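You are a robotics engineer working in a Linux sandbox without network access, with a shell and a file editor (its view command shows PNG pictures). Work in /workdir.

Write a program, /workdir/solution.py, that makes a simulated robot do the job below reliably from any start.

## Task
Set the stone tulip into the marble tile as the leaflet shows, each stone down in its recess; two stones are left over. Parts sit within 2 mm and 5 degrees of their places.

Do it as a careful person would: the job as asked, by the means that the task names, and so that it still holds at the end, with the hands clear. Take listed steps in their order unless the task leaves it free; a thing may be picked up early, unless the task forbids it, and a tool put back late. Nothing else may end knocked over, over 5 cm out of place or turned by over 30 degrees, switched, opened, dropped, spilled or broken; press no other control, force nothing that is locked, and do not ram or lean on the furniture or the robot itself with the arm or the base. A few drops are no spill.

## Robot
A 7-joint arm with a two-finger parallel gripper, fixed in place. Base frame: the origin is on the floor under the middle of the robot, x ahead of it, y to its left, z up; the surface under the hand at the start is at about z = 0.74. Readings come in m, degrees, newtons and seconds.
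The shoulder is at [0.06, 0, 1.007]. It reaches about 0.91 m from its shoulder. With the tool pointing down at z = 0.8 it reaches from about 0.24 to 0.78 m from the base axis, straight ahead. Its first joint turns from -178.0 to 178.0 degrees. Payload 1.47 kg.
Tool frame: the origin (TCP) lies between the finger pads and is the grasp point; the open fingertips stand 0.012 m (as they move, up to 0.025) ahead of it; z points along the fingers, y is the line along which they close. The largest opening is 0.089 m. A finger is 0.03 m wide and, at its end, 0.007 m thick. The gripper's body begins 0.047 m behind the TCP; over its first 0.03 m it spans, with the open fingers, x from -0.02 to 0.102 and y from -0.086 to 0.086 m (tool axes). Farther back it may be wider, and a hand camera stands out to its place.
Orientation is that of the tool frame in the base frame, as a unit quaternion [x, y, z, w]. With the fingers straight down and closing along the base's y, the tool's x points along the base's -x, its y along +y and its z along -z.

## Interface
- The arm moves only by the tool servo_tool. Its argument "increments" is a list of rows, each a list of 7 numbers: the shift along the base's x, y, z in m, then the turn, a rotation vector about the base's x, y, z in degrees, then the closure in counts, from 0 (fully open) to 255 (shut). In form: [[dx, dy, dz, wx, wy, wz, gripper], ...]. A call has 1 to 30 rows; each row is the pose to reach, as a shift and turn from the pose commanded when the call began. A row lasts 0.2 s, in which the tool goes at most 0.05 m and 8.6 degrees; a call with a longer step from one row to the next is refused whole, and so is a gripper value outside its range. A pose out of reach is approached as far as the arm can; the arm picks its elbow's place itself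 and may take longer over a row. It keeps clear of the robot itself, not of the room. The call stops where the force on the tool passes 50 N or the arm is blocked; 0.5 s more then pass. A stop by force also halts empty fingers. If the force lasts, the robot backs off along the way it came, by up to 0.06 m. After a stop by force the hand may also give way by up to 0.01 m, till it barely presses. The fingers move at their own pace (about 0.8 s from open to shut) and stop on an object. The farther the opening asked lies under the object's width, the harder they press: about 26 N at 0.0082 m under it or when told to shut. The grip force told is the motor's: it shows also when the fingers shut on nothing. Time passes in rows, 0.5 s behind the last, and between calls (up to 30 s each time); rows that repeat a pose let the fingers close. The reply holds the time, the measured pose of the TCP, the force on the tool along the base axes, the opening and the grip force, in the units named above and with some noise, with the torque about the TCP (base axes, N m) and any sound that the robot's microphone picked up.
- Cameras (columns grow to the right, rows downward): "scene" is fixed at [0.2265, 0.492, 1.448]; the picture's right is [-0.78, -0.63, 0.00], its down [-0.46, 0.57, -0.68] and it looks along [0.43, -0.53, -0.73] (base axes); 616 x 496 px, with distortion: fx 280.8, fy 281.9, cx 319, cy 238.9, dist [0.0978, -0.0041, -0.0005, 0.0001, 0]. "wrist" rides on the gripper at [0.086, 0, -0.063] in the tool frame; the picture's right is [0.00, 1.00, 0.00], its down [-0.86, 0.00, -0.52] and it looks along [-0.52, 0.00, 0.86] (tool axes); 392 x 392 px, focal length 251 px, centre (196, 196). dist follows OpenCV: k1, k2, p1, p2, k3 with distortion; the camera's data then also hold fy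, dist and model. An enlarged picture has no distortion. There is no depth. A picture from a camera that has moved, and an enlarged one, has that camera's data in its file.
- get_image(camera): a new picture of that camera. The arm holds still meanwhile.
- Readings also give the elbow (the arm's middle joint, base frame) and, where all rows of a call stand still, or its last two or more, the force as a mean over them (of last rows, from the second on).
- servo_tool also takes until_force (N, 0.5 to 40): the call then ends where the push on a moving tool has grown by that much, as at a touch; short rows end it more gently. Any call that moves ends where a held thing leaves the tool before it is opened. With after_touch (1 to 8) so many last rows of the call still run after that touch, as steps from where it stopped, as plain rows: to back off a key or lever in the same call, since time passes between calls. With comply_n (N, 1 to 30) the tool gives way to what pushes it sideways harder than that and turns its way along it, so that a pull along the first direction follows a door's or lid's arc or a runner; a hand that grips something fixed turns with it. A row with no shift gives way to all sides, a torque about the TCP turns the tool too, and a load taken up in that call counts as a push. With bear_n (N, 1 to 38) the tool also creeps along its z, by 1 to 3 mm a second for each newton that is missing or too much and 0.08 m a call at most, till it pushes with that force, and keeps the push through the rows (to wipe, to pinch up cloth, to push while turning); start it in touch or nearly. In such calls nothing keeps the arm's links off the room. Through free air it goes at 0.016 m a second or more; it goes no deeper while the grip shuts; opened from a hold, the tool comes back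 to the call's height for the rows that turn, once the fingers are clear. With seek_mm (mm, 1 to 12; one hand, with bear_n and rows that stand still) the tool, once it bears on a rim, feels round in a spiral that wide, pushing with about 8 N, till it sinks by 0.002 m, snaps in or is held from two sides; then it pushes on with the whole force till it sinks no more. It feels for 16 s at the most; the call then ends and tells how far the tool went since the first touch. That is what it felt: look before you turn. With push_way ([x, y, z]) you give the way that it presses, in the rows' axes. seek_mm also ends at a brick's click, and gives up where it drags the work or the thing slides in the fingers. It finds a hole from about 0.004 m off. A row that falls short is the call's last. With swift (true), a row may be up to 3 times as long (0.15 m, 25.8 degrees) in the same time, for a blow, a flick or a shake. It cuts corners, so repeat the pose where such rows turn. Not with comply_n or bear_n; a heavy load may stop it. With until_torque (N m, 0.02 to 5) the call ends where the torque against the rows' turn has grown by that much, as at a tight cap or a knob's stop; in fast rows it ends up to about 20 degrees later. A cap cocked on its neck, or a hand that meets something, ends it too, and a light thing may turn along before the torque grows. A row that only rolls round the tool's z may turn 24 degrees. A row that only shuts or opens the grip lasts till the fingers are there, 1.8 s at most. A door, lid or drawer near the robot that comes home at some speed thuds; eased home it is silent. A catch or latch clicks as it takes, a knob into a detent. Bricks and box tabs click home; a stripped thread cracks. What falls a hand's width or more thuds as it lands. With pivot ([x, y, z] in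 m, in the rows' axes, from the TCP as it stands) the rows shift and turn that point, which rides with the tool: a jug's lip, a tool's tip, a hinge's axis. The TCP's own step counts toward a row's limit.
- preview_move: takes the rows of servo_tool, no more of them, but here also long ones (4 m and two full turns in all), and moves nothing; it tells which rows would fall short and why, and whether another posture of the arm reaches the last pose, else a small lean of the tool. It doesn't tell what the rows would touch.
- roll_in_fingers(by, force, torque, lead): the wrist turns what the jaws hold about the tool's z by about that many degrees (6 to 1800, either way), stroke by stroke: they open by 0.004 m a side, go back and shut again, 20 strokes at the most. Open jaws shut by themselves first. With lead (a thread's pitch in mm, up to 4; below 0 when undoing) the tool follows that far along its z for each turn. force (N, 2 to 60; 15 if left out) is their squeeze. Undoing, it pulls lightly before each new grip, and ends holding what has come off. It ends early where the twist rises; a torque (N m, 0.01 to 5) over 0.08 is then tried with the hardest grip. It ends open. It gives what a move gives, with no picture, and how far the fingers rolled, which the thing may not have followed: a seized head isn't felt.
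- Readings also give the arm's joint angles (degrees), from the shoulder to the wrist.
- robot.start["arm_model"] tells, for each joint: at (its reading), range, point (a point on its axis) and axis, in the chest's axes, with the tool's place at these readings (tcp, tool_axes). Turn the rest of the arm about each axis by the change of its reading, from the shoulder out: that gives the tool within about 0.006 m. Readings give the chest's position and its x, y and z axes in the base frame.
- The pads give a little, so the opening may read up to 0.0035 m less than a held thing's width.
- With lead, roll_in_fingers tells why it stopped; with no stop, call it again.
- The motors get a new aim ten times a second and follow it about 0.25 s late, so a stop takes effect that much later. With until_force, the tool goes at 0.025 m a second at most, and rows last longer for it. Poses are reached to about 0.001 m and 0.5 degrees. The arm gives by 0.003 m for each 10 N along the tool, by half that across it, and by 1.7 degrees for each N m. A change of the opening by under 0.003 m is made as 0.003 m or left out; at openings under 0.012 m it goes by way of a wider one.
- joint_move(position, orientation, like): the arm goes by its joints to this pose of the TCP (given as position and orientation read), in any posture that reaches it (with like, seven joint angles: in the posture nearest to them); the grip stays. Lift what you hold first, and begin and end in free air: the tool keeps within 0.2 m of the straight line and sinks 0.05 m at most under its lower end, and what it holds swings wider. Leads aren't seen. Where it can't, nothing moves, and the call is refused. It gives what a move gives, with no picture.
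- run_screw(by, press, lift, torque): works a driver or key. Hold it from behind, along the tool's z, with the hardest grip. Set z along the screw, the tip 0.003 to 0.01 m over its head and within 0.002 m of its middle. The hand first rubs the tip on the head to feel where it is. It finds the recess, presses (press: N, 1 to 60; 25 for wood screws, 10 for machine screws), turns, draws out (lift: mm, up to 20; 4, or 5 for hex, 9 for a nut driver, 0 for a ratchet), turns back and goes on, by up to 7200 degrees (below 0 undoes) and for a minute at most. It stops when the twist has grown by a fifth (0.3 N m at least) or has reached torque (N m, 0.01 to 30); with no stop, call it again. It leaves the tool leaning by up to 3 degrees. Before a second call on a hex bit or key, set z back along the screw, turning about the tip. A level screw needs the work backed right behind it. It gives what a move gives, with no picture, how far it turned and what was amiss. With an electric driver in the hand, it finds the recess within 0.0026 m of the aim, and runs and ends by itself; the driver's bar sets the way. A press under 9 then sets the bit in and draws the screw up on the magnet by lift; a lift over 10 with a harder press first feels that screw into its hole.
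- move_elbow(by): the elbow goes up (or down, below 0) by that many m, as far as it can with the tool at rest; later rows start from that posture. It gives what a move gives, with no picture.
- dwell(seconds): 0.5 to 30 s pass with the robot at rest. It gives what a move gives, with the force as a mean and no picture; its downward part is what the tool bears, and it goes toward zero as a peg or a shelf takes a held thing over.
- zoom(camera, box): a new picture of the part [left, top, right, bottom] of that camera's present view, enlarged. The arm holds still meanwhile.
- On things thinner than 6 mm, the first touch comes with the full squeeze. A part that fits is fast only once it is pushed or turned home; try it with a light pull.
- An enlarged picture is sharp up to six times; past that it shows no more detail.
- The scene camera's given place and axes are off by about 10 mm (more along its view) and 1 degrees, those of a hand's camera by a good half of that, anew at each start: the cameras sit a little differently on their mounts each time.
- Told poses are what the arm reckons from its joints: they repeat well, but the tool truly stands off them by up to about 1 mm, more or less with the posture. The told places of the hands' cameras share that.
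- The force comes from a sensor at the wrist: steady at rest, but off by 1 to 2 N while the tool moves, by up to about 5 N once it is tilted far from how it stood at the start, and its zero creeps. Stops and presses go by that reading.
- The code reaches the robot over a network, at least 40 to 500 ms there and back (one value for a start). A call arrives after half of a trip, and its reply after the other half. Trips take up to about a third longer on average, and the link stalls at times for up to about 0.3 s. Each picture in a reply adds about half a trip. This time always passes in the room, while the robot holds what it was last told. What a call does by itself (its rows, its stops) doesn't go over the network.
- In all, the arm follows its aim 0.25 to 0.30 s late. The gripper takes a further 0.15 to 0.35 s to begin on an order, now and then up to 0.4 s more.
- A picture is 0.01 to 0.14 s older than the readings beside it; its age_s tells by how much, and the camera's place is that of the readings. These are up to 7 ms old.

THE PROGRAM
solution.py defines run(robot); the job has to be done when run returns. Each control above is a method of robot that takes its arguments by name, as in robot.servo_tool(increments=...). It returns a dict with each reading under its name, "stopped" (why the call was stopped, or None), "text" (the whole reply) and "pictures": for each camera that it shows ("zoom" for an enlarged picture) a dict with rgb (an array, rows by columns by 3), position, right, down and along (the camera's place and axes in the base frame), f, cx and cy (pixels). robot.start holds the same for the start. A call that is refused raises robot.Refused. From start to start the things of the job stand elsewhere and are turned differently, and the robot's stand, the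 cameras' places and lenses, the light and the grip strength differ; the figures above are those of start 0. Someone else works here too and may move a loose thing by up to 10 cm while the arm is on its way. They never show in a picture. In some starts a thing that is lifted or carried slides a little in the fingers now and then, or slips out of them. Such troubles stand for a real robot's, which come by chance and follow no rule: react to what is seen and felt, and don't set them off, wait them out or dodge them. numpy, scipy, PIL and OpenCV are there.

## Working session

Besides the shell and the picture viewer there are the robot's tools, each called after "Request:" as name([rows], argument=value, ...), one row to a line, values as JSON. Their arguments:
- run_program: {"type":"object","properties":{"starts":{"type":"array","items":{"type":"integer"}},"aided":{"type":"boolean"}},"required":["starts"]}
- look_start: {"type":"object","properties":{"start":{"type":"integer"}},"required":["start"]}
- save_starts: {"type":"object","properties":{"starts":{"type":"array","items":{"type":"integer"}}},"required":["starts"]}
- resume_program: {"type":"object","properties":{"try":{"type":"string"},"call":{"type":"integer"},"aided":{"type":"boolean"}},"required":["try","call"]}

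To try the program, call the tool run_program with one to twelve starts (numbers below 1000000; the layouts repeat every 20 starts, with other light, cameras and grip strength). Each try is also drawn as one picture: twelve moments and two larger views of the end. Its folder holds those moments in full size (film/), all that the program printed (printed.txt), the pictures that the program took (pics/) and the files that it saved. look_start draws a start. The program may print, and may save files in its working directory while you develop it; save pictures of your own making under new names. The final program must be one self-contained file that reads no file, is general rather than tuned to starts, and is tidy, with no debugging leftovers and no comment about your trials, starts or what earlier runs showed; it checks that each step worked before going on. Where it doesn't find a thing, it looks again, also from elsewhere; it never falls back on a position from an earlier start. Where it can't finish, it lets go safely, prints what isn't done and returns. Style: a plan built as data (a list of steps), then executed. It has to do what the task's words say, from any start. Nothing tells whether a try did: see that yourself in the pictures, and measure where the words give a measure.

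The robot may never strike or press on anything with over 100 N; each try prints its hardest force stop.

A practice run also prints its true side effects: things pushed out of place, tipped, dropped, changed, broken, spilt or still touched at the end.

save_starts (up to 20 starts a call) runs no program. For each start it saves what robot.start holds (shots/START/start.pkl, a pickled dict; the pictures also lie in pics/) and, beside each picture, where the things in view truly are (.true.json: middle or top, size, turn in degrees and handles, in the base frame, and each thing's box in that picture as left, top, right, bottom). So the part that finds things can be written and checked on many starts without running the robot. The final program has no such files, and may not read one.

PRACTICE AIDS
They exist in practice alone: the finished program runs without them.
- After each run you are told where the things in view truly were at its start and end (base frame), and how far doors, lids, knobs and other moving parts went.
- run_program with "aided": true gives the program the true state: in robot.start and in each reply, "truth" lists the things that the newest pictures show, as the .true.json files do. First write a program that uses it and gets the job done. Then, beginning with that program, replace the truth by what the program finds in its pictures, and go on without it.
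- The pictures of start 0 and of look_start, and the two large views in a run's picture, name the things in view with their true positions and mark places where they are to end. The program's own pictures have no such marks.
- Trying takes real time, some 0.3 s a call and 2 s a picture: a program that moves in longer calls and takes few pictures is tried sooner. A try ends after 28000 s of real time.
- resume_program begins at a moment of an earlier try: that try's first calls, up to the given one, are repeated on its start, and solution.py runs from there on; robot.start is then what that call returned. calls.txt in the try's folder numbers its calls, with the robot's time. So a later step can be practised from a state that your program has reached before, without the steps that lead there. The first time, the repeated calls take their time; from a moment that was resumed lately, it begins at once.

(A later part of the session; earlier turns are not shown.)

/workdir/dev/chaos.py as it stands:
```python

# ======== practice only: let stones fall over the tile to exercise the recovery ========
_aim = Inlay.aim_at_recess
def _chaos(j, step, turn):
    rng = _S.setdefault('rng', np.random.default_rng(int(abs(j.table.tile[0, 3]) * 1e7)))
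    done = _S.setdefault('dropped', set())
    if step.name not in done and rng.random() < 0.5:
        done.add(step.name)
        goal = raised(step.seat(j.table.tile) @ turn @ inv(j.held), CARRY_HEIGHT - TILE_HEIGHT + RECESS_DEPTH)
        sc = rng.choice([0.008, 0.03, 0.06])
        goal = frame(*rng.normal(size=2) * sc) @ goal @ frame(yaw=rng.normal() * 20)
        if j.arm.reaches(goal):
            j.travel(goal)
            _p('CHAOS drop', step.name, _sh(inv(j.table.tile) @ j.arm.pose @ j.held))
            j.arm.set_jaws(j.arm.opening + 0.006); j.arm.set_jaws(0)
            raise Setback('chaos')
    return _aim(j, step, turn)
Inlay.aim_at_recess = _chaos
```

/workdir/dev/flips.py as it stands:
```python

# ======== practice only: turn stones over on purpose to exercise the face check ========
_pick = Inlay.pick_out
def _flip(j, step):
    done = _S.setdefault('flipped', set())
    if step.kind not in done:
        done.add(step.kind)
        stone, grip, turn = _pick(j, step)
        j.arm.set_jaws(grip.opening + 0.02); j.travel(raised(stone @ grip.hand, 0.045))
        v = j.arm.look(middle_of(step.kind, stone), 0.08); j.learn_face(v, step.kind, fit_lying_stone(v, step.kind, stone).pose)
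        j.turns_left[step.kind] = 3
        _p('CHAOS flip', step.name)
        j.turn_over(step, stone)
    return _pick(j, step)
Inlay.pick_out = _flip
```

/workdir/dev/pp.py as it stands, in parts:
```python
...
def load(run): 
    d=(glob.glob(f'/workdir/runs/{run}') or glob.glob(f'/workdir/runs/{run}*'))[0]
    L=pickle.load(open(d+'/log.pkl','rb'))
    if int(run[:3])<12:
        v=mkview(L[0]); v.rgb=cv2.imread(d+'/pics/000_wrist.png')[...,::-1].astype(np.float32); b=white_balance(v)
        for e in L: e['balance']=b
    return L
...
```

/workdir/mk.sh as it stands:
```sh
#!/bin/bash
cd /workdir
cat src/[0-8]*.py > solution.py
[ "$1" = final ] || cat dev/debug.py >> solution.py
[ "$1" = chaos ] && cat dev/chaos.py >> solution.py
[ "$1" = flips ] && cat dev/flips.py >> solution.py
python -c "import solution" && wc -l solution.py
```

Request:
run_program(starts=[200,201,202,203,204,205,206,207,208,209])

```text
start 200: the program ran to its end; ended at 1201 s after 565 calls; force stops 0; side effects: none; picture: runs/034_start200/film.png
truly, at the start (base frame, m): marble tile middle [0.625, 0.242, 0.749], turned -87.0 degrees; blue vase stone middle [0.45, 0.326, 0.746], turned 45.0 degrees; green leaf stone middle [0.622, 0.026, 0.746], turned 75.0 degrees; green leaf stone middle [0.624, 0.572, 0.746], turned -146.0 degrees; red petal stone middle [0.734, -0.088, 0.746], turned -20.0 degrees; orange teardrop stone middle [0.731, 0.431, 0.747], turned 129.0 degrees; orange teardrop stone middle [0.413, 0.019, 0.747], turned -14.0 degrees; teal round stone middle [0.681, -0.039, 0.746], turned 118.0 degrees; teal round stone middle [0.576, 0.498, 0.746], turned -105.0 degrees; purple square stone middle [0.556, 0.444, 0.746], turned 82.0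 degrees; purple square stone middle [0.574, -0.028, 0.746], turned 172.0 degrees
truly, at the end (base frame, m): marble tile middle [0.626, 0.242, 0.749], turned -87.0 degrees; blue vase stone middle [0.558, 0.239, 0.759], turned -87.0 degrees; green leaf stone middle [0.605, 0.285, 0.759], turned 145.0 degrees; green leaf stone middle [0.61, 0.198, 0.759], turned -139.0 degrees; red petal stone middle [0.685, 0.245, 0.759], turned -87.0 degrees; orange teardrop stone middle [0.672, 0.285, 0.76], turned -63.0 degrees; orange teardrop stone middle [0.676, 0.204, 0.759], turned 69.0 degrees; teal round stone middle [0.676, 0.154, 0.759], turned 138.0 degrees; teal round stone middle [0.667, 0.335, 0.759], turned -132.0 degrees; purple square stone middle [0.558, 0.323, 0.759], turned 48.0 degrees; purple square stone middle [0.566, 0.155, 0.759], turned -133.0 degrees; black round stone middle [0.625, -0.03, 0.746], turned -90.0 degrees; leaflet middle [0.946, 0.321, 0.873], turned -98.0 degrees; yellow petal stone middle [0.72, 0.53, 0.746], turned -75.0 degrees
Setback: the green leaf stone has slid in the jaws.
Setback: the move was stopped in row 6: the held thing left the tool; the commanded pose is now the measured one.
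Setback: the orange teardrop stone slipped out of the jaws.
Setback: the teal round stone is not where it was.
All ten stones are down in their recesses.

start 201: the program ran to its end; ended at 668 s after 292 calls; force stops 0; side effects: none; picture: runs/034_start201/film.png
truly, at the start (base frame, m): marble tile middle [0.554, 0.282, 0.749], turned -21.0 degrees; blue vase stone middle [0.425, 0.465, 0.746], turned 110.0 degrees; green leaf stone middle [0.614, 0.093, 0.746], turned -38.0 degrees; green leaf stone middle [0.524, 0.469, 0.746], turned -147.0 degrees; red petal stone middle [0.674, -0.049, 0.746], turned 18.0 degrees; orange teardrop stone middle [0.767, 0.448, 0.747], turned 121.0 degrees; orange teardrop stone middle [0.477, -0.005, 0.747], turned -144.0 degrees; teal round stone middle [0.762, 0.113, 0.746], turned 110.0 degrees; teal round stone middle [0.413, 0.536, 0.746], turned 138.0 degrees; purple square stone middle [0.667, 0.511, 0.746], turned -54.0 degrees; purple square stone middle [0.543, 0.059, 0.746], turned 100.0 degrees
truly, at the end (base frame, m): marble tile middle [0.554, 0.282, 0.749], turned -21.0 degrees; blue vase stone middle [0.529, 0.219, 0.759], turned -21.0 degrees; green leaf stone middle [0.588, 0.25, 0.759], turned -73.0 degrees; green leaf stone middle [0.507, 0.281, 0.759], turned -149.0 degrees; red petal stone middle [0.576, 0.338, 0.759], turned 159.0 degrees; orange teardrop stone middle [0.533, 0.341, 0.76], turned 3.0 degrees; orange teardrop stone middle [0.609, 0.312, 0.76], turned -45.0 degrees; teal round stone middle [0.655, 0.292, 0.759], turned 136.0 degrees; teal round stone middle [0.486, 0.358, 0.759], turned 114.0 degrees; purple square stone middle [0.609, 0.192,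 0.759], turned -66.0 degrees; purple square stone middle [0.453, 0.253, 0.759], turned 114.0 degrees; black round stone middle [0.625, 0.02, 0.746], turned -90.0 degrees; leaflet middle [0.936, 0.405, 0.873], turned -97.0 degrees
All ten stones are down in their recesses.

start 202: the program ran to its end; ended at 668 s after 315 calls; force stops 0; side effects: none; picture: runs/034_start202/film.png
truly, at the start (base frame, m): marble tile middle [0.515, 0.27, 0.749], turned -101.0 degrees; blue vase stone middle [0.513, 0.563, 0.746], turned -104.0 degrees; green leaf stone middle [0.636, 0.078, 0.746], turned -85.0 degrees; green leaf stone middle [0.598, 0.641, 0.746], turned 60.0 degrees; red petal stone middle [0.722, -0.037, 0.746], turned 44.0 degrees; orange teardrop stone middle [0.668, 0.404, 0.747], turned -178.0 degrees; orange teardrop stone middle [0.459, 0.064, 0.747], turned -148.0 degrees; teal round stone middle [0.707, 0.069, 0.746], turned 133.0 degrees; teal round stone middle [0.348, 0.526, 0.746], turned 39.0 degrees; purple square stone middle [0.698, 0.483, 0.746], turned -68.0 degrees; purple square stone middle [0.557, 0.08, 0.746], turned 164.0 degrees; black round stone middle [0.625, 0.02, 0.746], turned -90.0 degrees
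truly, at the end (base frame, m): marble tile middle [0.515, 0.27, 0.749], turned -101.0 degrees; blue vase stone middle [0.448, 0.284, 0.759], turned -102.0 degrees; green leaf stone middle [0.505, 0.317, 0.759], turned -49.0 degrees; green leaf stone middle [0.488, 0.23, 0.759], turned 27.0 degrees; red petal stone middle [0.573, 0.259, 0.759], turned 78.0 degrees; orange teardrop stone middle [0.569, 0.301, 0.76], turned -77.0 degrees; orange teardrop stone middle [0.554, 0.221, 0.76], turned -125.0 degrees; teal round stone middle [0.542, 0.172, 0.759], turned 33.0 degrees; teal round stone middle [0.578, 0.351, 0.759], turned 12.0 degrees; purple square stone middle [0.468, 0.365, 0.759], turned -56.0 degrees; purple square stone middle [0.436, 0.2, 0.759], turned -146.0 degrees; black round stone middle [0.625, 0.02, 0.746], turned -90.0 degrees; leaflet middle [0.863, 0.19, 0.873], turned -89.0 degrees; yellow petal stone middle [0.72, 0.58, 0.746], turned -75.0 degrees
All ten stones are down in their recesses.

start 203: the program ran to its end; ended at 538 s after 274 calls; force stops 0; side effects: none; picture: runs/034_start203/film.png
truly, at the start (base frame, m): marble tile middle [0.606, 0.199, 0.749], turned 91.0 degrees; blue vase stone middle [0.421, 0.35, 0.746], turned 149.0 degrees; green leaf stone middle [0.668, 0.001, 0.746], turned 108.0 degrees; green leaf stone middle [0.547, 0.376, 0.746], turned -96.0 degrees; red petal stone middle [0.726, -0.077, 0.746], turned -6.0 degrees; orange teardrop stone middle [0.734, 0.373, 0.747], turned -75.0 degrees; orange teardrop stone middle [0.553, -0.074, 0.747], turned 45.0 degrees; teal round stone middle [0.77, 0.059, 0.746], turned 165.0 degrees; teal round stone middle [0.496, 0.542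, 0.746], turned 24.0 degrees; purple square stone middle [0.526, 0.42, 0.746], turned -121.0 degrees; purple square stone middle [0.598, 0.009, 0.746], turned 103.0 degrees; black round stone middle [0.625, -0.08, 0.746], turned -90.0 degrees
truly, at the end (base frame, m): marble tile middle [0.606, 0.199, 0.749], turned 91.0 degrees; blue vase stone middle [0.674, 0.201, 0.759], turned 91.0 degrees; green leaf stone middle [0.625, 0.155, 0.759], turned 143.0 degrees; green leaf stone middle [0.623, 0.244, 0.759], turned -141.0 degrees; red petal stone middle [0.546, 0.199, 0.759], turned 91.0 degrees; orange teardrop stone middle [0.557, 0.24, 0.76], turned 67.0 degrees; orange teardrop stone middle [0.558, 0.158, 0.76], turned 115.0 degrees; teal round stone middle [0.562, 0.108, 0.759], turned 46.0 degrees; teal round stone middle [0.558, 0.29, 0.759], turned 1.0 degrees; purple square stone middle [0.668, 0.285, 0.759], turned -134.0 degrees; purple square stone middle [0.671, 0.117, 0.759], turned 136.0 degrees; black round stone middle [0.625, -0.08, 0.746], turned -90.0 degrees; leaflet middle [0.916, 0.129, 0.873], turned -94.0 degrees; yellow petal stone middle [0.72, 0.48, 0.746], turned -75.0 degrees
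All ten stones are down in their recesses.

start 204: the program ran to its end; ended at 687 s after 321 calls; force stops 0; side effects: none; picture: runs/034_start204/film.png
truly, at the start (base frame, m): marble tile middle [0.687, 0.101, 0.749], turned -91.0 degrees; blue vase stone middle [0.526, 0.254, 0.746], turned -94.0 degrees; green leaf stone middle [0.58, -0.096, 0.746], turned -70.0 degrees; green leaf stone middle [0.544, 0.32, 0.746], turned 74.0 degrees; red petal stone middle [0.789, -0.103, 0.746], turned 1.0 degrees; orange teardrop stone middle [0.684, 0.339, 0.747], turned 1.0 degrees; orange teardrop stone middle [0.491, -0.22, 0.747], turned -30.0 degrees; teal round stone middle [0.643, -0.091, 0.746], turned -84.0 degrees; teal round stone middle [0.584, 0.436, 0.746], turned 52.0 degrees; purple square stone middle [0.753, 0.286, 0.746], turned -117.0 degrees; purple square stone middle [0.403, -0.031, 0.746], turned -144.0 degrees; black round stone middle [0.675, -0.18, 0.746], turned -90.0 degrees
truly, at the end (base frame, m): marble tile middle [0.687, 0.101, 0.749], turned -91.0 degrees; blue vase stone middle [0.619, 0.102, 0.759], turned -90.0 degrees; green leaf stone middle [0.668, 0.058, 0.759], turned -143.0 degrees; green leaf stone middle [0.669, 0.145, 0.759], turned 141.0 degrees; red petal stone middle [0.746, 0.1, 0.759], turned 90.0 degrees; orange teardrop stone middle [0.735, 0.141, 0.76], turned -66.0 degrees; orange teardrop stone middle [0.734, 0.06, 0.76], turned -114.0 degrees; teal round stone middle [0.732, 0.01, 0.759], turned -68.0 degrees; teal round stone middle [0.733, 0.191, 0.759], turned 45.0 degrees; purple square stone middle [0.624, 0.185, 0.759], turned -136.0 degrees; purple square stone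 middle [0.622, 0.018, 0.759], turned -136.0 degrees; black round stone middle [0.675, -0.18, 0.746], turned -90.0 degrees; leaflet middle [0.988, 0.202, 0.873], turned -80.0 degrees; yellow petal stone middle [0.77, 0.38, 0.746], turned -75.0 degrees
Setback: the orange teardrop stone is not where it was.
All ten stones are down in their recesses.

start 205: the program ran to its end; ended at 677 s after 330 calls; force stops 0; side effects: none; picture: runs/034_start205/film.png
truly, at the start (base frame, m): marble tile middle [0.589, 0.26, 0.749], turned -1.0 degrees; blue vase stone middle [0.459, 0.404, 0.746], turned 17.0 degrees; green leaf stone middle [0.622, 0.097, 0.746], turned 45.0 degrees; green leaf stone middle [0.535, 0.489, 0.746], turned 46.0 degrees; red petal stone middle [0.893, 0.025, 0.746], turned -161.0 degrees; orange teardrop stone middle [0.657, 0.466, 0.747], turned 61.0 degrees; orange teardrop stone middle [0.441, 0.012, 0.747], turned 110.0 degrees; teal round stone middle [0.741, 0.044, 0.746], turned 131.0 degrees; teal round stone middle [0.366, 0.544, 0.746], turned 68.0 degrees; purple square stone middle [0.627, 0.416, 0.746], turned 77.0 degrees; purple square stone middle [0.436, 0.167, 0.746], turned 38.0 degrees; black round stone middle [0.625, 0.02, 0.746], turned -90.0 degrees
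truly, at the end (base frame, m): marble tile middle [0.589, 0.26, 0.749], turned -1.0 degrees; blue vase stone middle [0.587, 0.192, 0.759], turned -1.0 degrees; green leaf stone middle [0.545, 0.243, 0.759], turned 51.0 degrees; green leaf stone middle [0.632, 0.241, 0.759], turned -53.0 degrees; red petal stone middle [0.59, 0.319, 0.759], turned 179.0 degrees; orange teardrop stone middle [0.548, 0.309, 0.76], turned 23.0 degrees; orange teardrop stone middle [0.631, 0.307, 0.76], turned -25.0 degrees; teal round stone middle [0.681, 0.304, 0.759], turned 157.0 degrees; teal round stone middle [0.499, 0.307, 0.759], turned 45.0 degrees; purple square stone middle [0.671, 0.195, 0.759], turned 45.0 degrees; purple square stone middle [0.504, 0.197, 0.759], turned 45.0 degrees; black round stone middle [0.625, 0.02, 0.746], turned -90.0 degrees; leaflet middle [0.937, 0.319, 0.873], turned -104.0 degrees; yellow petal stone middle [0.72, 0.58, 0.746], turned -75.0 degrees
Setback: the orange teardrop stone sits askew in the jaws.
All ten stones are down in their recesses.

start 206: the program ran to its end; ended at 603 s after 298 calls; force stops 0; side effects: none; picture: runs/034_start206/film.png
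truly, at the start (base frame, m): marble tile middle [0.499, 0.171, 0.749], turned -169.0 degrees; blue vase stone middle [0.562, 0.401, 0.746], turned 73.0 degrees; green leaf stone middle [0.657, 0.003, 0.746], turned -103.0 degrees; green leaf stone middle [0.731, 0.516, 0.746], turned 120.0 degrees; red petal stone middle [0.716, -0.219, 0.746], turned 55.0 degrees; orange teardrop stone middle [0.682, 0.306, 0.747], turned -13.0 degrees; orange teardrop stone middle [0.644, -0.06, 0.747], turned -54.0 degrees; teal round stone middle [0.772, -0.03, 0.746], turned -124.0 degrees; teal round stone middle [0.475, 0.455, 0.746], turned 138.0 degrees; purple square stone middle [0.538, 0.333, 0.746], turned 159.0 degrees; purple square stone middle [0.576, -0.083, 0.746], turned 53.0 degrees
truly, at the end (base frame, m): marble tile middle [0.499, 0.171, 0.749], turned -169.0 degrees; blue vase stone middle [0.486, 0.238, 0.759], turned -169.0 degrees; green leaf stone middle [0.538, 0.197, 0.759], turned -117.0 degrees; green leaf stone middle [0.786, 0.53, 0.747], turned 126.0 degrees; red petal stone middle [0.716, -0.219, 0.746], turned 55.0 degrees; orange teardrop stone middle [0.682, 0.306, 0.747], turned -13.0 degrees; orange teardrop stone middle [0.644, -0.06, 0.747], turned -54.0 degrees; teal round stone middle [0.772, -0.03, 0.746], turned -124.0 degrees; teal round stone middle [0.475, 0.455, 0.746], turned 138.0 degrees; purple square stone middle [0.538, 0.333, 0.746], turned 159.0 degrees; purple square stone middle [0.576, -0.083, 0.746], turned 53.0 degrees; yellow petal stone middle [0.72, 0.43, 0.746], turned -75.0 degrees
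Setback: the jaws closed to 0 mm, not on the green leaf stone.
Setback: the green leaf stone can't be reached.
Setback: the green leaf stone can't be reached.
Setback: the green leaf stone can't be reached.
Setback: the green leaf stone can't be reached.
Setback: the green leaf stone can't be reached.
Setback: the green leaf stone can't be reached.
Setback: the green leaf stone can't be reached.
Not done: right leaf, middle petal, left teardrop, right teardrop, left round, right round, left square, right square.

start 207: the program ran to its end; ended at 868 s after 424 calls; force stops 0; side effects: none; picture: runs/034_start207/film.png
truly, at the start (base frame, m): marble tile middle [0.538, 0.043, 0.749], turned -1.0 degrees; blue vase stone middle [0.533, 0.235, 0.746], turned -110.0 degrees; green leaf stone middle [0.764, -0.052, 0.746], turned 117.0 degrees; green leaf stone middle [0.504, 0.352, 0.746], turned -114.0 degrees; red petal stone middle [0.84, -0.286, 0.746], turned -25.0 degrees; orange teardrop stone middle [0.711, 0.087, 0.747], turned 135.0 degrees; orange teardrop stone middle [0.561, -0.379, 0.747], turned 20.0 degrees; teal round stone middle [0.622, -0.229, 0.746], turned -8.0 degrees; teal round stone middle [0.424, 0.286, 0.746], turned 130.0 degrees; purple square stone middle [0.65, 0.268, 0.746], turned -23.0 degrees; purple square stone middle [0.685, -0.202, 0.746], turned 147.0 degrees; yellow petal stone middle [0.72, 0.28, 0.746], turned -75.0 degrees
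truly, at the end (base frame, m): marble tile middle [0.538, 0.043, 0.749], turned -1.0 degrees; blue vase stone middle [0.536, -0.025, 0.759], turned -1.0 degrees; green leaf stone middle [0.493, 0.026, 0.759], turned -129.0 degrees; green leaf stone middle [0.582, 0.024, 0.759], turned -53.0 degrees; red petal stone middle [0.539, 0.103, 0.759], turned -1.0 degrees; orange teardrop stone middle [0.498, 0.093, 0.76], turned 24.0 degrees; orange teardrop stone middle [0.58, 0.091, 0.76], turned -25.0 degrees; teal round stone middle [0.629, 0.087, 0.759], turned 20.0 degrees; teal round stone middle [0.448, 0.091, 0.759], turned 111.0 degrees; purple square stone middle [0.62, -0.022, 0.759], turned -46.0 degrees; purple square stone middle [0.453, -0.019, 0.759], turned 134.0 degrees; black round stone middle [0.625, -0.28, 0.746], turned -90.0 degrees; yellow petal stone middle [0.72, 0.28, 0.746], turned -75.0 degrees; leaflet middle [0.928, 0.005, 0.873], turned -90.0 degrees
Setback: the green leaf stone has slid in the jaws.
Setback: the jaws closed to 0 mm, not on the orange teardrop stone.
Setback: the move was stopped in row 6: the held thing left the tool; the commanded pose is now the measured one.
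All ten stones are down in their recesses.

start 208: the program ran to its end; ended at 809 s after 420 calls; force stops 0; side effects: none; picture: runs/034_start208/film.png
truly, at the start (base frame, m): marble tile middle [0.622, 0.295, 0.749], turned 0.0 degrees; blue vase stone middle [0.467, 0.481, 0.746], turned 33.0 degrees; green leaf stone middle [0.651, 0.105, 0.746], turned -83.0 degrees; green leaf stone middle [0.487, 0.54, 0.746], turned -84.0 degrees; red petal stone middle [0.752, 0.03, 0.746], turned -64.0 degrees; orange teardrop stone middle [0.656, 0.518, 0.747], turned 27.0 degrees; orange teardrop stone middle [0.692, -0.034, 0.747], turned -101.0 degrees; teal round stone middle [0.771, 0.1, 0.746], turned -143.0 degrees; teal round stone middle [0.573, 0.499, 0.746], turned -93.0 degrees; purple square stone middle [0.708, 0.472, 0.746], turned 99.0 degrees; purple square stone middle [0.504, 0.157, 0.746], turned -102.0 degrees; black round stone middle [0.625, 0.02, 0.746], turned -90.0 degrees
truly, at the end (base frame, m): marble tile middle [0.622, 0.295, 0.749], turned 0.0 degrees; blue vase stone middle [0.622, 0.227, 0.759], turned 0.0 degrees; green leaf stone middle [0.577, 0.276, 0.759], turned -128.0 degrees; green leaf stone middle [0.666, 0.277, 0.759], turned -52.0 degrees; red petal stone middle [0.622, 0.354, 0.759], turned 0.0 degrees; orange teardrop stone middle [0.581, 0.342, 0.76], turned 24.0 degrees; orange teardrop stone middle [0.662, 0.343, 0.76], turned -24.0 degrees; teal round stone middle [0.713, 0.341, 0.759], turned -134.0 degrees; teal round stone middle [0.531, 0.34, 0.759], turned -89.0 degrees; purple square stone middle [0.706, 0.231, 0.759], turned 135.0 degrees; purple square stone middle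 [0.538, 0.23, 0.759], turned -44.0 degrees; black round stone middle [0.625, 0.02, 0.746], turned -90.0 degrees; leaflet middle [0.949, 0.346, 0.873], turned -101.0 degrees; yellow petal stone middle [0.72, 0.58, 0.746], turned -75.0 degrees
Setback: the move was stopped in row 7: the held thing left the tool; the commanded pose is now the measured one.
Setback: the orange teardrop stone slipped out of the jaws.
Setback: the teal round stone has slid in the jaws.
All ten stones are down in their recesses.

start 209: the program ran to its end; ended at 572 s after 275 calls; force stops 0; side effects: none; picture: runs/034_start209/film.png
truly, at the start (base frame, m): marble tile middle [0.424, 0.188, 0.749], turned -136.0 degrees; blue vase stone middle [0.485, 0.393, 0.746], turned -37.0 degrees; green leaf stone middle [0.623, -0.021, 0.746], turned -158.0 degrees; green leaf stone middle [0.563, 0.517, 0.746], turned -56.0 degrees; red petal stone middle [0.704, -0.081, 0.746], turned 95.0 degrees; orange teardrop stone middle [0.747, 0.234, 0.747], turned 3.0 degrees; orange teardrop stone middle [0.457, -0.141, 0.747], turned 75.0 degrees; teal round stone middle [0.754, 0.044, 0.746], turned -110.0 degrees; purple square stone middle [0.771, 0.335, 0.746], turned -114.0 degrees; purple square stone middle [0.629, 0.066, 0.746], turned -64.0 degrees; black round stone middle [0.625, -0.08, 0.746], turned -90.0 degrees
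truly, at the end (base frame, m): marble tile middle [0.424, 0.188, 0.749], turned -136.0 degrees; blue vase stone middle [0.377, 0.236, 0.759], turned -136.0 degrees; green leaf stone middle [0.38, 0.17, 0.759], turned 172.0 degrees; green leaf stone middle [0.443, 0.231, 0.759], turned -84.0 degrees; red petal stone middle [0.465, 0.144, 0.759], turned 44.0 degrees; orange teardrop stone middle [0.487, 0.182, 0.76], turned -112.0 degrees; orange teardrop stone middle [0.428, 0.124, 0.76], turned -160.0 degrees; teal round stone middle [0.391, 0.091, 0.759], turned -158.0 degrees; teal round stone middle [0.521, 0.218, 0.759], turned 113.0 degrees; purple square stone middle [0.32, 0.176, 0.759], turned 179.0 degrees; purple square stone middle [0.441, 0.291, 0.759], turned -1.0 degrees; black round stone middle [0.625, -0.08, 0.746], turned -90.0 degrees
All ten stones are down in their recesses.
```

View /workdir/runs/034_start206/film.png

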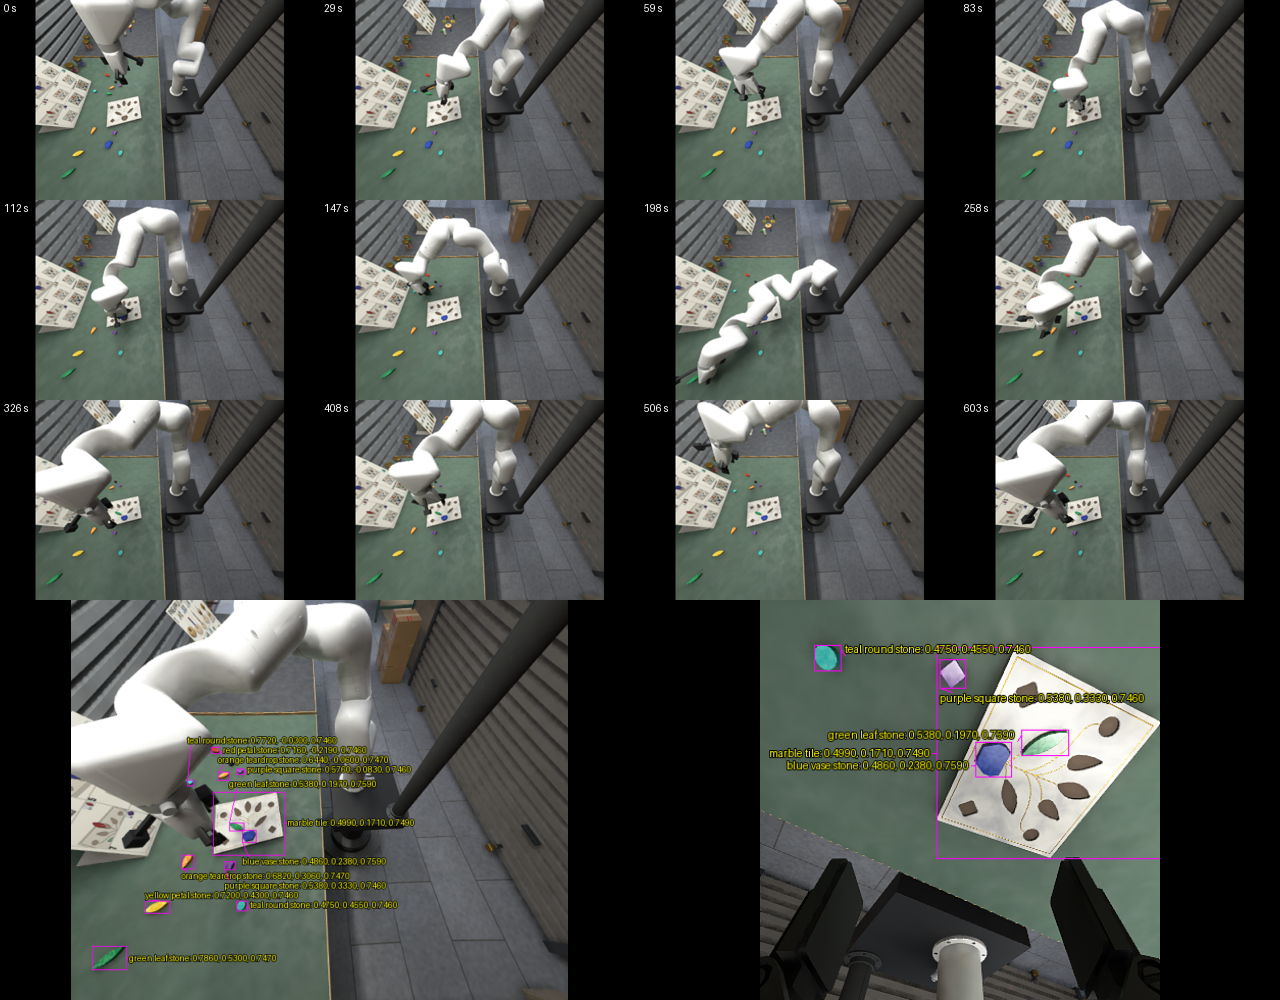

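```bash
cd /workdir && ls runs/034_start206 runs/034_start206/pics | head -80; sed -n 60,125p runs/034_start206/calls.txt | cut -c1-220
```

```text
runs/034_start206:
calls.txt
film
film.png
pics
printed.txt
solution.py

runs/034_start206/pics:
000_scene.json
000_scene.png
000_wrist.json
000_wrist.png
002_wrist.json
002_wrist.png
005_wrist.json
005_wrist.png
007_wrist.json
007_wrist.png
009_wrist.json
009_wrist.png
012_wrist.json
012_wrist.png
014_wrist.json
014_wrist.png
017_wrist.json
017_wrist.png
019_wrist.json
019_wrist.png
023_wrist.json
023_wrist.png
026_wrist.json
026_wrist.png
029_wrist.json
029_wrist.png
032_wrist.json
032_wrist.png
035_wrist.json
035_wrist.png
038_wrist.json
038_wrist.png
050_zoom.json
050_zoom.png
054_zoom.json
054_zoom.png
059_zoom.json
059_zoom.png
063_wrist.json
063_wrist.png
064_zoom.json
064_zoom.png
071_zoom.json
071_zoom.png
075_zoom.json
075_zoom.png
078_zoom.json
078_zoom.png
084_zoom.json
084_zoom.png
087_wrist.json
087_wrist.png
088_zoom.json
088_zoom.png
096_zoom.json
096_zoom.png
100_zoom.json
100_zoom.png
107_zoom.json
107_zoom.png
119_wrist.json
119_wrist.png
121_wrist.json
121_wrist.png
123_wrist.json
123_wrist.png
125_wrist.json
125_wrist.png
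128_wrist.json
128_wrist.png
130_wrist.json
60 138.4 s zoom
61 140.7 s servo_tool
62 144.4 s servo_tool
63 146.6 s servo_tool
64 146.8 s zoom
65 149.1 s servo_tool
66 153.1 s servo_tool
67 153.3 s get_image
68 153.6 s zoom
69 155.1 s servo_tool
70 161.3 s servo_tool
71 163.5 s servo_tool
72 165.3 s servo_tool
73 167.9 s servo_tool
74 168.1 s zoom
75 173.6 s servo_tool
76 176.1 s servo_tool
77 176.3 s zoom
78 179.8 s servo_tool
79 181.1 s servo_tool
80 185.9 s servo_tool
81 187.9 s joint_move
82 191.3 s servo_tool
83 191.5 s zoom
84 194.0 s servo_tool
85 197.8 s servo_tool
86 200.1 s servo_tool
87 201.5 s servo_tool
88 203.7 s servo_tool
89 205.7 s servo_tool
90 211.2 s servo_tool
91 214.0 s servo_tool
92 216.4 s joint_move
93 216.8 s get_image
94 218.3 s joint_move
95 218.6 s get_image
96 220.3 s joint_move
97 220.5 s get_image
98 222.2 s joint_move
99 222.4 s get_image
100 224.4 s joint_move
101 224.6 s get_image
102 226.1 s joint_move
103 226.3 s get_image
104 229.0 s joint_move
105 229.3 s get_image
106 231.3 s joint_move
107 231.5 s get_image
108 233.4 s joint_move
109 241.8 s servo_tool
110 243.2 s servo_tool
111 243.4 s get_image
112 243.8 s zoom
113 248.0 s servo_tool
114 252.0 s servo_tool
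115 252.2 s get_image
116 252.6 s zoom
117 257.7 s servo_tool
118 261.9 s servo_tool
119 262.1 s zoom
120 265.1 s servo_tool
121 266.4 s servo_tool
122 271.8 s servo_tool
123 274.1 s joint_move
124 274.3 s get_image
125 276.0 s joint_move
```

```bash
cd /workdir && ls runs/034_start206/film; ls runs/034_start206/pics | grep zoom.png | head -24; python - <<'E'
import json,cv2,numpy as np,glob
d='runs/034_start206/pics/'
fs=sorted(glob.glob(d+'*_zoom.png'))
for f in fs[:20]:
    j=json.load(open(f.replace('.png','.json')))
    print(f[-12:],{k:(np.round(v,3).tolist() if not isinstance(v,(str,dict)) else v) for k,v in j.items() if k in('position','along','f','t','time')})
ims=[cv2.resize(cv2.imread(f),(320,320)) for f in fs[7:15]]
for im,f in zip(ims,fs[7:15]): cv2.putText(im,f[-12:-9],(5,20),0,0.7,(0,255,255),2)
cv2.imwrite('/tmp/z206.png',np.vstack([np.hstack(ims[:4]),np.hstack(ims[4:])]))
E
```

```text
00_0s.png
01_29s.png
02_59s.png
03_83s.png
04_112s.png
05_147s.png
06_198s.png
07_258s.png
08_326s.png
09_408s.png
10_506s.png
11_603s.png
050_zoom.png
054_zoom.png
059_zoom.png
064_zoom.png
071_zoom.png
075_zoom.png
078_zoom.png
084_zoom.png
088_zoom.png
096_zoom.png
100_zoom.png
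107_zoom.png
140_zoom.png
144_zoom.png
148_zoom.png
173_zoom.png
178_zoom.png
180_zoom.png
205_zoom.png
210_zoom.png
212_zoom.png
237_zoom.png
241_zoom.png
244_zoom.png
050_zoom.png {'position': [0.626, 0.46, 0.918], 'along': [-0.403, -0.327, -0.855], 'f': 713.1}
054_zoom.png {'position': [0.641, 0.379, 0.877], 'along': [-0.494, 0.152, -0.856], 'f': 800.1}
059_zoom.png {'position': [0.641, 0.378, 0.832], 'along': [-0.494, 0.152, -0.856], 'f': 697.9}
064_zoom.png {'position': [0.468, 0.32, 0.873], 'along': [0.103, -0.506, -0.856], 'f': 697.9}
071_zoom.png {'position': [0.468, 0.321, 0.886], 'along': [0.104, -0.506, -0.856], 'f': 774.9}
075_zoom.png {'position': [0.744, 0.009, 0.918], 'along': [-0.518, -0.004, -0.855], 'f': 713.1}
078_zoom.png {'position': [0.742, -0.015, 0.879], 'along': [-0.505, 0.122, -0.854], 'f': 806.6}
084_zoom.png {'position': [0.742, -0.015, 0.834], 'along': [-0.505, 0.122, -0.854], 'f': 713.1}
088_zoom.png {'position': [0.615, 0.16, 0.874], 'along': [-0.462, 0.233, -0.856], 'f': 713.1}
096_zoom.png {'position': [0.615, 0.159, 0.887], 'along': [-0.46, 0.237, -0.856], 'f': 787.3}
100_zoom.png {'position': [0.67, 0.474, 0.925], 'along': [0.254, 0.197, -0.947], 'f': 713.1}
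107_zoom.png {'position': [0.747, 0.528, 0.919], 'along': [0.132, 0.079, -0.988], 'f': 863.2}
140_zoom.png {'position': [0.473, 0.292, 0.991], 'along': [0.106, -0.508, -0.855], 'f': 406.6}
144_zoom.png {'position': [0.564, 0.07, 0.991], 'along': [-0.273, 0.441, -0.855], 'f': 406.6}
148_zoom.png {'position': [0.74, 0.469, 0.925], 'along': [0.182, 0.269, -0.946], 'f': 713.1}
173_zoom.png {'position': [0.473, 0.291, 0.992], 'along': [0.104, -0.509, -0.854], 'f': 406.6}
178_zoom.png {'position': [0.565, 0.07, 0.992], 'along': [-0.273, 0.441, -0.855], 'f': 406.6}
180_zoom.png {'position': [0.713, 0.512, 0.925], 'along': [0.31, 0.09, -0.946], 'f': 713.1}
205_zoom.png {'position': [0.47, 0.292, 0.992], 'along': [0.105, -0.509, -0.854], 'f': 408.3}
210_zoom.png {'position': [0.564, 0.07, 0.992], 'along': [-0.27, 0.442, -0.855], 'f': 406.6}
```

View /tmp/z206.png

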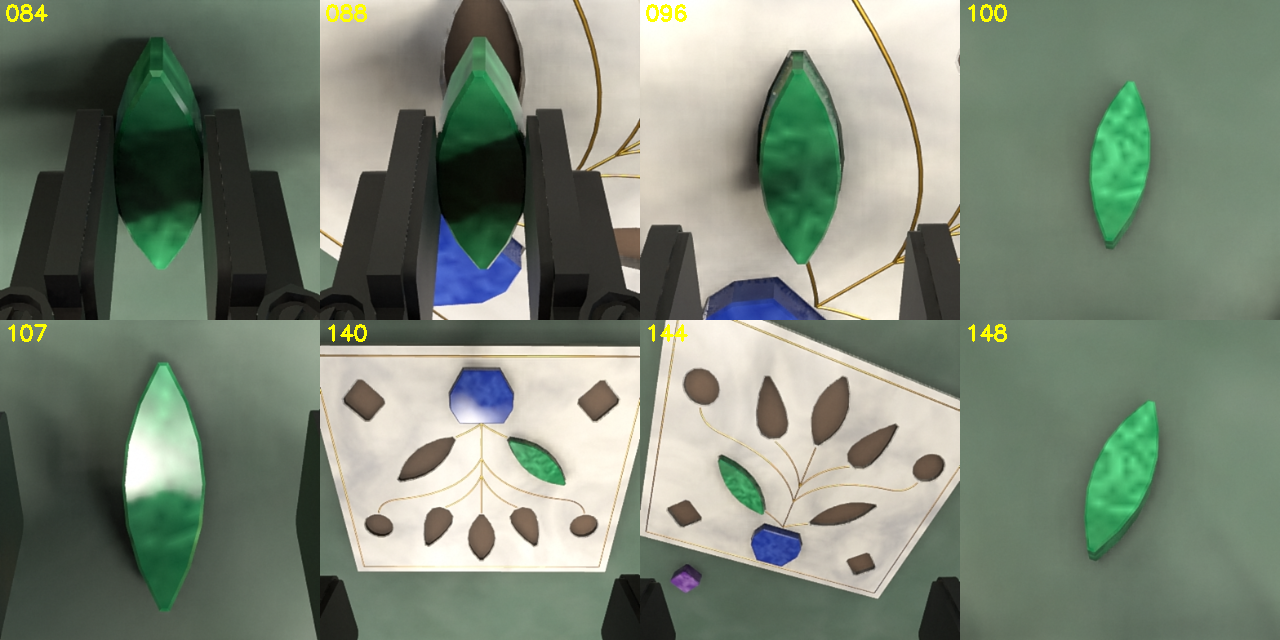

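```bash
cd /workdir && cat > solution.py <<'E'
import numpy as np
def run(robot):
    s = robot.start
    print({k: s[k] for k in ("t", "position", "orientation", "width", "ft_force", "stopped") if k in s})
    r = robot.get_image(camera="scene")
    r2 = robot.get_image(camera="wrist")
    for rr in (r, r2):
        for t in rr.get("truth", []):
            if "leaf " in str(t.get("name", t)): print(t)
E
cat dev/debug.py | head -100
```

```text
# ======== development tracing (not part of the final program) ========
import pickle as _pk, time as _tm, traceback as _tb
np.set_printoptions(precision=2, suppress=True, linewidth=200)
_LOG = []; _S = {}
def _sh(T): return (numbers(T) * [1e3, 1e3, 1e3, 1, 1, 1]).round(2)
def _p(*a): print(f"[{_S['job'].arm.reading['t']:6.1f}]", *a)
def _wrap(owner, name, after=None, before=None):
    f = getattr(owner, name) if not isinstance(owner, dict) else owner[name]
    def g(*a, **k):
        if before: before(*a, **k)
        r = f(*a, **k)
        if after: after(r, *a, **k)
        return r
    if isinstance(owner, dict): owner[name] = g
    else: setattr(owner, name, g)
def _look(v, arm, *a, **k):
    j = _S['job']; v.n = len(_LOG)
    _LOG.append(dict(jpg=cv2.imencode('.png', v.rgb.astype(np.uint8))[1], f=v.focal, c=v.centre, hand=v.hand, mount=v.mount, opening=v.opening,
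                     who=[{'look_at_seat': 'close_up', 'circle_tile': 'calibrate'}.get(x.name, x.name) for x in _tb.extract_stack() if x.name != 'close_ups'][-3], held=j.held, kind=j.kind and j.kind.name, tile=j.table.tile, t=arm.reading['t'],
                     filled=[s.name for s in j.table.filled], height=j.table.height, fits=[]))
_wrap(Arm, 'look', _look)
class _Spy:
    def __init__(s, r): s._r = r
    def __getattr__(s, n):
        f = getattr(s._r, n)
        if n not in ('zoom', 'get_image'): return f
        def g(**k):
            r = f(**k); _S['truth'] = r.get('truth'); return r
        return g
def _fit(r, sights, model, guess, *a, **k):
    who = [x.name for x in _tb.extract_stack()]
    search = 'search_lying_stone' in who or 'search_any_attitude' in who
    for v, _ in sights:
        pts = v.project(apply(r.pose, model(apply(inv(r.pose), v.camera[:3, 3]))[0]))
        _LOG[v.n]['fits'].append(dict(pose=r.pose, guess=guess, support=r.support, pts=pts.astype(np.float32), patch=search))
    if not search and 'calibrate' not in who:
        w = [x for x in who if x in ('take', 'aim_at_recess', 'inspect', 'recover', 'shows_down', 'measure_held', 'locate_tile')]; w = [x.replace('aim_at_recess', 'insert').replace('locate_tile', 'fit_tile') for x in w]
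        if 'inspect' in w and 'shows_down' in w and (_S.get('step') is not None and _S['step'].name not in _LOG[v.n]['filled'] or r.support > .6 and norm(_sh(inv(guess) @ r.pose)[:2]) < 0.9): return
        _p(f' pic{v.n}', '/'.join(w), 'd', _sh(inv(guess) @ r.pose), 'sup %.2f' % r.support, ('held %s' % _sh(inv(v.hand) @ r.pose)) if 'measure_held' in w else '')
_wrap(globals(), 'fit_edges', _fit)
_wrap(globals(), 'search_lying_stone', lambda r, v, k, *a: _p(f' pic{v.n} lying', k.name, _sh(r.pose), 'sup %.2f' % r.support))
_wrap(globals(), 'search_any_attitude', lambda r, v, o, k: _p(f' pic{v[0].n} ATTITUDE', k.name, _sh(r.pose), 'SUP %.2f' % r.support))
_wrap(globals(), 'calibrated_mount', lambda r, v, t, h: _p('calib', len(v), _sh(inv(v[0].mount) @ r[0]), _sh(r[1]), 'misfit %.2f' % (r[2] * 1e3), h))
def _follow(ok, arm, poses, **k):
    r = arm.reading
    if not ok: _p('  stop', (r['stopped'] or 'SHORT')[:70], 'err', ((arm.pose - poses[-1])[:3, 3] * 1e3).round(1), 'F', r['ft_force'], 'w', r['width'], '' if 'until_force' in k else r['joint angles'])
    if 'sound' in r['text'] or 'heard' in r['text']: _p('  SOUND', [l for l in r['text'].split('\n') if 'sound' in l or 'heard' in l])
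_wrap(Arm, 'follow', _follow)
_wrap(Arm, 'unwind', lambda r, arm, *a: _p('  unwind', arm.reading['joint angles'], arm.reading['stopped']))
_wrap(Table, 'chart', lambda r, t, v: _p('chart', ' '.join(f"{p.kind.name[:3]}({p.middle[0]:.3f},{p.middle[1]:.3f};{p.doubt:.1f})" for p in t.patches), 'leaflet', t.leaflet.max()))
_wrap(Inlay, 'set_stone', before=lambda j, s: _p('STEP', s.name))
_wrap(Inlay, 'take', lambda r, j, k, st, g, **kw: _p(' took w', j.arm.opening, 'of %.4f' % g.width, 'grip', _sh(g.hand), 'pitch %.0f' % g.pitch, 'r %.3f' % j.arm.distance(st[:3, 3]), 'q', j.arm.reading['joint angles']))
_wrap(Inlay, 'take', before=lambda j, k, st, g: g.pitch + slant(st) > 20 and _p(' GRIP w %.0f pitch %d twist %.0f z %.1f' % (g.width * 1e3, g.pitch, j.arm.twist(st @ g.hand), (apply(st @ g.hand, [-FINGER_HALF_WIDTH, 0, -fingertip_drop(g.width)])[2] - j.table.height) * 1e3)))
_wrap(Inlay, 'fetch', before=lambda j, s, st: _p(' FETCH r %.3f' % j.arm.distance(st[:3, 3])))
_wrap(Inlay, 'perch', before=lambda j: _p(' PERCH', j.arm.reading['joint angles']))
_wrap(Inlay, 'press_home', before=lambda j, s: _p(' PRESS_HOME'))
_wrap(Inlay, 'inspect', lambda r, j: _p(' inspected', len(j.table.filled), [s.name for s in j.table.empty][:3]))
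_wrap(Inlay, 'put_down', lambda r, j, s: _p(' PUT DOWN', _sh(j.arm.pose)))
_wrap(Inlay, 'shows_down', before=lambda j, v, s: _S.update(step=s))
def _true(j, kind, pose):
    T = [t for t in (_S.get('truth') or []) if kind.name in t['name'] and norm(np.array(t['centre'][:2]) - pose[:2, 3]) < .02]
    return [t['tilt'] for t in T]
_wrap(globals(), 'likeness', lambda r, k, a, b: _S.setdefault('like', []).append(round(float(r), 2)))
_wrap(Inlay, 'is_upside_down', lambda r, j, k, st: _S.get('like') and _p(' FACE', k.name, 'UPSIDE DOWN' if r else 'ok', _S.pop('like'), 'true tilt', _true(j, k, st)))
_wrap(Inlay, 'turn_over', before=lambda j, s, st: _p(' TURN_OVER', s.name))
_run = run
def run(robot):
    job = _S['job'] = Inlay(_Spy(robot))
    try:
        job.run()
    finally:
        _pk.dump(_LOG, open('log.pkl', 'wb'))
        if job.table.tile is not None: print('TILE', _sh(job.table.tile), 'pictures', len(_LOG), 'cpu %.0f' % _tm.process_time())
        print('.\n' * 0 + ' ' * 2600)
```

Request:
resume_program(try="034_start206", call=85, aided=true)

```text
start 206: the program ran to its end; ended at 198 s after 2 calls; force stops 0; side effects: none; picture: runs/035_start206/film.png
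truly, at the start (base frame, m): marble tile middle [0.499, 0.171, 0.749], turned -169.0 degrees; blue vase stone middle [0.562, 0.401, 0.746], turned 73.0 degrees; green leaf stone middle [0.657, 0.003, 0.746], turned -103.0 degrees; green leaf stone middle [0.731, 0.516, 0.746], turned 120.0 degrees; red petal stone middle [0.716, -0.219, 0.746], turned 55.0 degrees; orange teardrop stone middle [0.682, 0.306, 0.747], turned -13.0 degrees; orange teardrop stone middle [0.644, -0.06, 0.747], turned -54.0 degrees; teal round stone middle [0.772, -0.03, 0.746], turned -124.0 degrees; teal round stone middle [0.475, 0.455, 0.746], turned 138.0 degrees; purple square stone middle [0.538, 0.333, 0.746], turned 159.0 degrees; purple square stone middle [0.576, -0.083, 0.746], turned 53.0 degrees
truly, at the end (base frame, m): marble tile middle [0.499, 0.171, 0.749], turned -169.0 degrees; blue vase stone middle [0.486, 0.238, 0.759], turned -169.0 degrees; green leaf stone middle [0.786, 0.53, 0.747], turned 126.0 degrees; red petal stone middle [0.716, -0.219, 0.746], turned 55.0 degrees; teal round stone middle [0.772, -0.03, 0.746], turned -124.0 degrees; teal round stone middle [0.475, 0.455, 0.746], turned 138.0 degrees; purple square stone middle [0.538, 0.333, 0.746], turned 159.0 degrees; yellow petal stone middle [0.72, 0.43, 0.746], turned -75.0 degrees
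{'t': 197.8, 'position': [0.7258, 0.5157, 0.7716], 'orientation': [0.908, 0.244, 0.33, -0.089], 'width': 0.0296, 'ft_force': [0.0, 0.2, 0.6], 'stopped': None}
{'name': 'green leaf stone', 'centre': [0.538, 0.197, 0.759], 'size': [0.02, 0.058, 0.013], 'yaw': -117.0, 'tilt': 0, 'foot_top_z': [0.753, 0.766]}
{'name': 'green leaf stone', 'centre': [0.786, 0.53, 0.747], 'size': [0.02, 0.058, 0.013], 'yaw': 126.0, 'tilt': 0, 'foot_top_z': [0.74, 0.753]}
{'name': 'green leaf stone', 'centre': [0.786, 0.53, 0.747], 'size': [0.02, 0.058, 0.013], 'yaw': 126.0, 'tilt': 0, 'foot_top_z': [0.74, 0.753]}
```

Request:
resume_program(try="034_start206", call=84, aided=true)

```text
start 206: the program ran to its end; ended at 195 s after 2 calls; force stops 0; side effects: none; picture: runs/036_start206/film.png
truly, at the start (base frame, m): marble tile middle [0.499, 0.171, 0.749], turned -169.0 degrees; blue vase stone middle [0.562, 0.401, 0.746], turned 73.0 degrees; green leaf stone middle [0.657, 0.003, 0.746], turned -103.0 degrees; green leaf stone middle [0.731, 0.516, 0.746], turned 120.0 degrees; red petal stone middle [0.716, -0.219, 0.746], turned 55.0 degrees; orange teardrop stone middle [0.682, 0.306, 0.747], turned -13.0 degrees; orange teardrop stone middle [0.644, -0.06, 0.747], turned -54.0 degrees; teal round stone middle [0.772, -0.03, 0.746], turned -124.0 degrees; teal round stone middle [0.475, 0.455, 0.746], turned 138.0 degrees; purple square stone middle [0.538, 0.333, 0.746], turned 159.0 degrees; purple square stone middle [0.576, -0.083, 0.746], turned 53.0 degrees
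truly, at the end (base frame, m): marble tile middle [0.499, 0.171, 0.749], turned -169.0 degrees; blue vase stone middle [0.486, 0.238, 0.759], turned -169.0 degrees; green leaf stone middle [0.731, 0.516, 0.746], turned 120.0 degrees; red petal stone middle [0.716, -0.219, 0.746], turned 55.0 degrees; teal round stone middle [0.772, -0.03, 0.746], turned -124.0 degrees; teal round stone middle [0.475, 0.455, 0.746], turned 138.0 degrees; purple square stone middle [0.538, 0.333, 0.746], turned 159.0 degrees; yellow petal stone middle [0.72, 0.43, 0.746], turned -75.0 degrees
{'t': 194.0, 'position': [0.7249, 0.5149, 0.8158], 'orientation': [0.908, 0.244, 0.33, -0.089], 'width': 0.0296, 'ft_force': [-0.2, 0.5, 0.6], 'stopped': None}
{'name': 'green leaf stone', 'centre': [0.538, 0.197, 0.759], 'size': [0.02, 0.058, 0.013], 'yaw': -117.0, 'tilt': 0, 'foot_top_z': [0.753, 0.766]}
{'name': 'green leaf stone', 'centre': [0.731, 0.516, 0.746], 'size': [0.02, 0.058, 0.013], 'yaw': 120.0, 'tilt': 0, 'foot_top_z': [0.74, 0.753]}
{'name': 'green leaf stone', 'centre': [0.731, 0.516, 0.746], 'size': [0.02, 0.058, 0.013], 'yaw': 120.0, 'tilt': 0, 'foot_top_z': [0.74, 0.753]}
```

```bash
cd /workdir && ./mk.sh && python - <<'E'
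import json,cv2,numpy as np,glob
d='runs/034_start200/pics/'
fs=sorted(glob.glob(d+'*_zoom.png'))
sel=[]
for f in fs:
    im=cv2.imread(f)
    hsv=cv2.cvtColor(im[130:260,130:260],cv2.COLOR_BGR2HSV)
    m=((hsv[...,0]>8)&(hsv[...,0]<32)&(hsv[...,1]>90)&(hsv[...,2]>120)).mean()
    if m>0.12: sel.append(f)
print(len(sel))
ims=[cv2.resize(cv2.imread(f),(230,230)) for f in sel]
for im,f in zip(ims,sel): cv2.putText(im,f[-12:-9],(5,20),0,0.7,(0,255,255),2)
while len(ims)%7: ims.append(np.zeros_like(ims[0]))
cv2.imwrite('/tmp/z200.png',np.vstack([np.hstack(ims[i:i+7]) for i in range(0,len(ims),7)]))
E
```

```text
1635 solution.py
38
```

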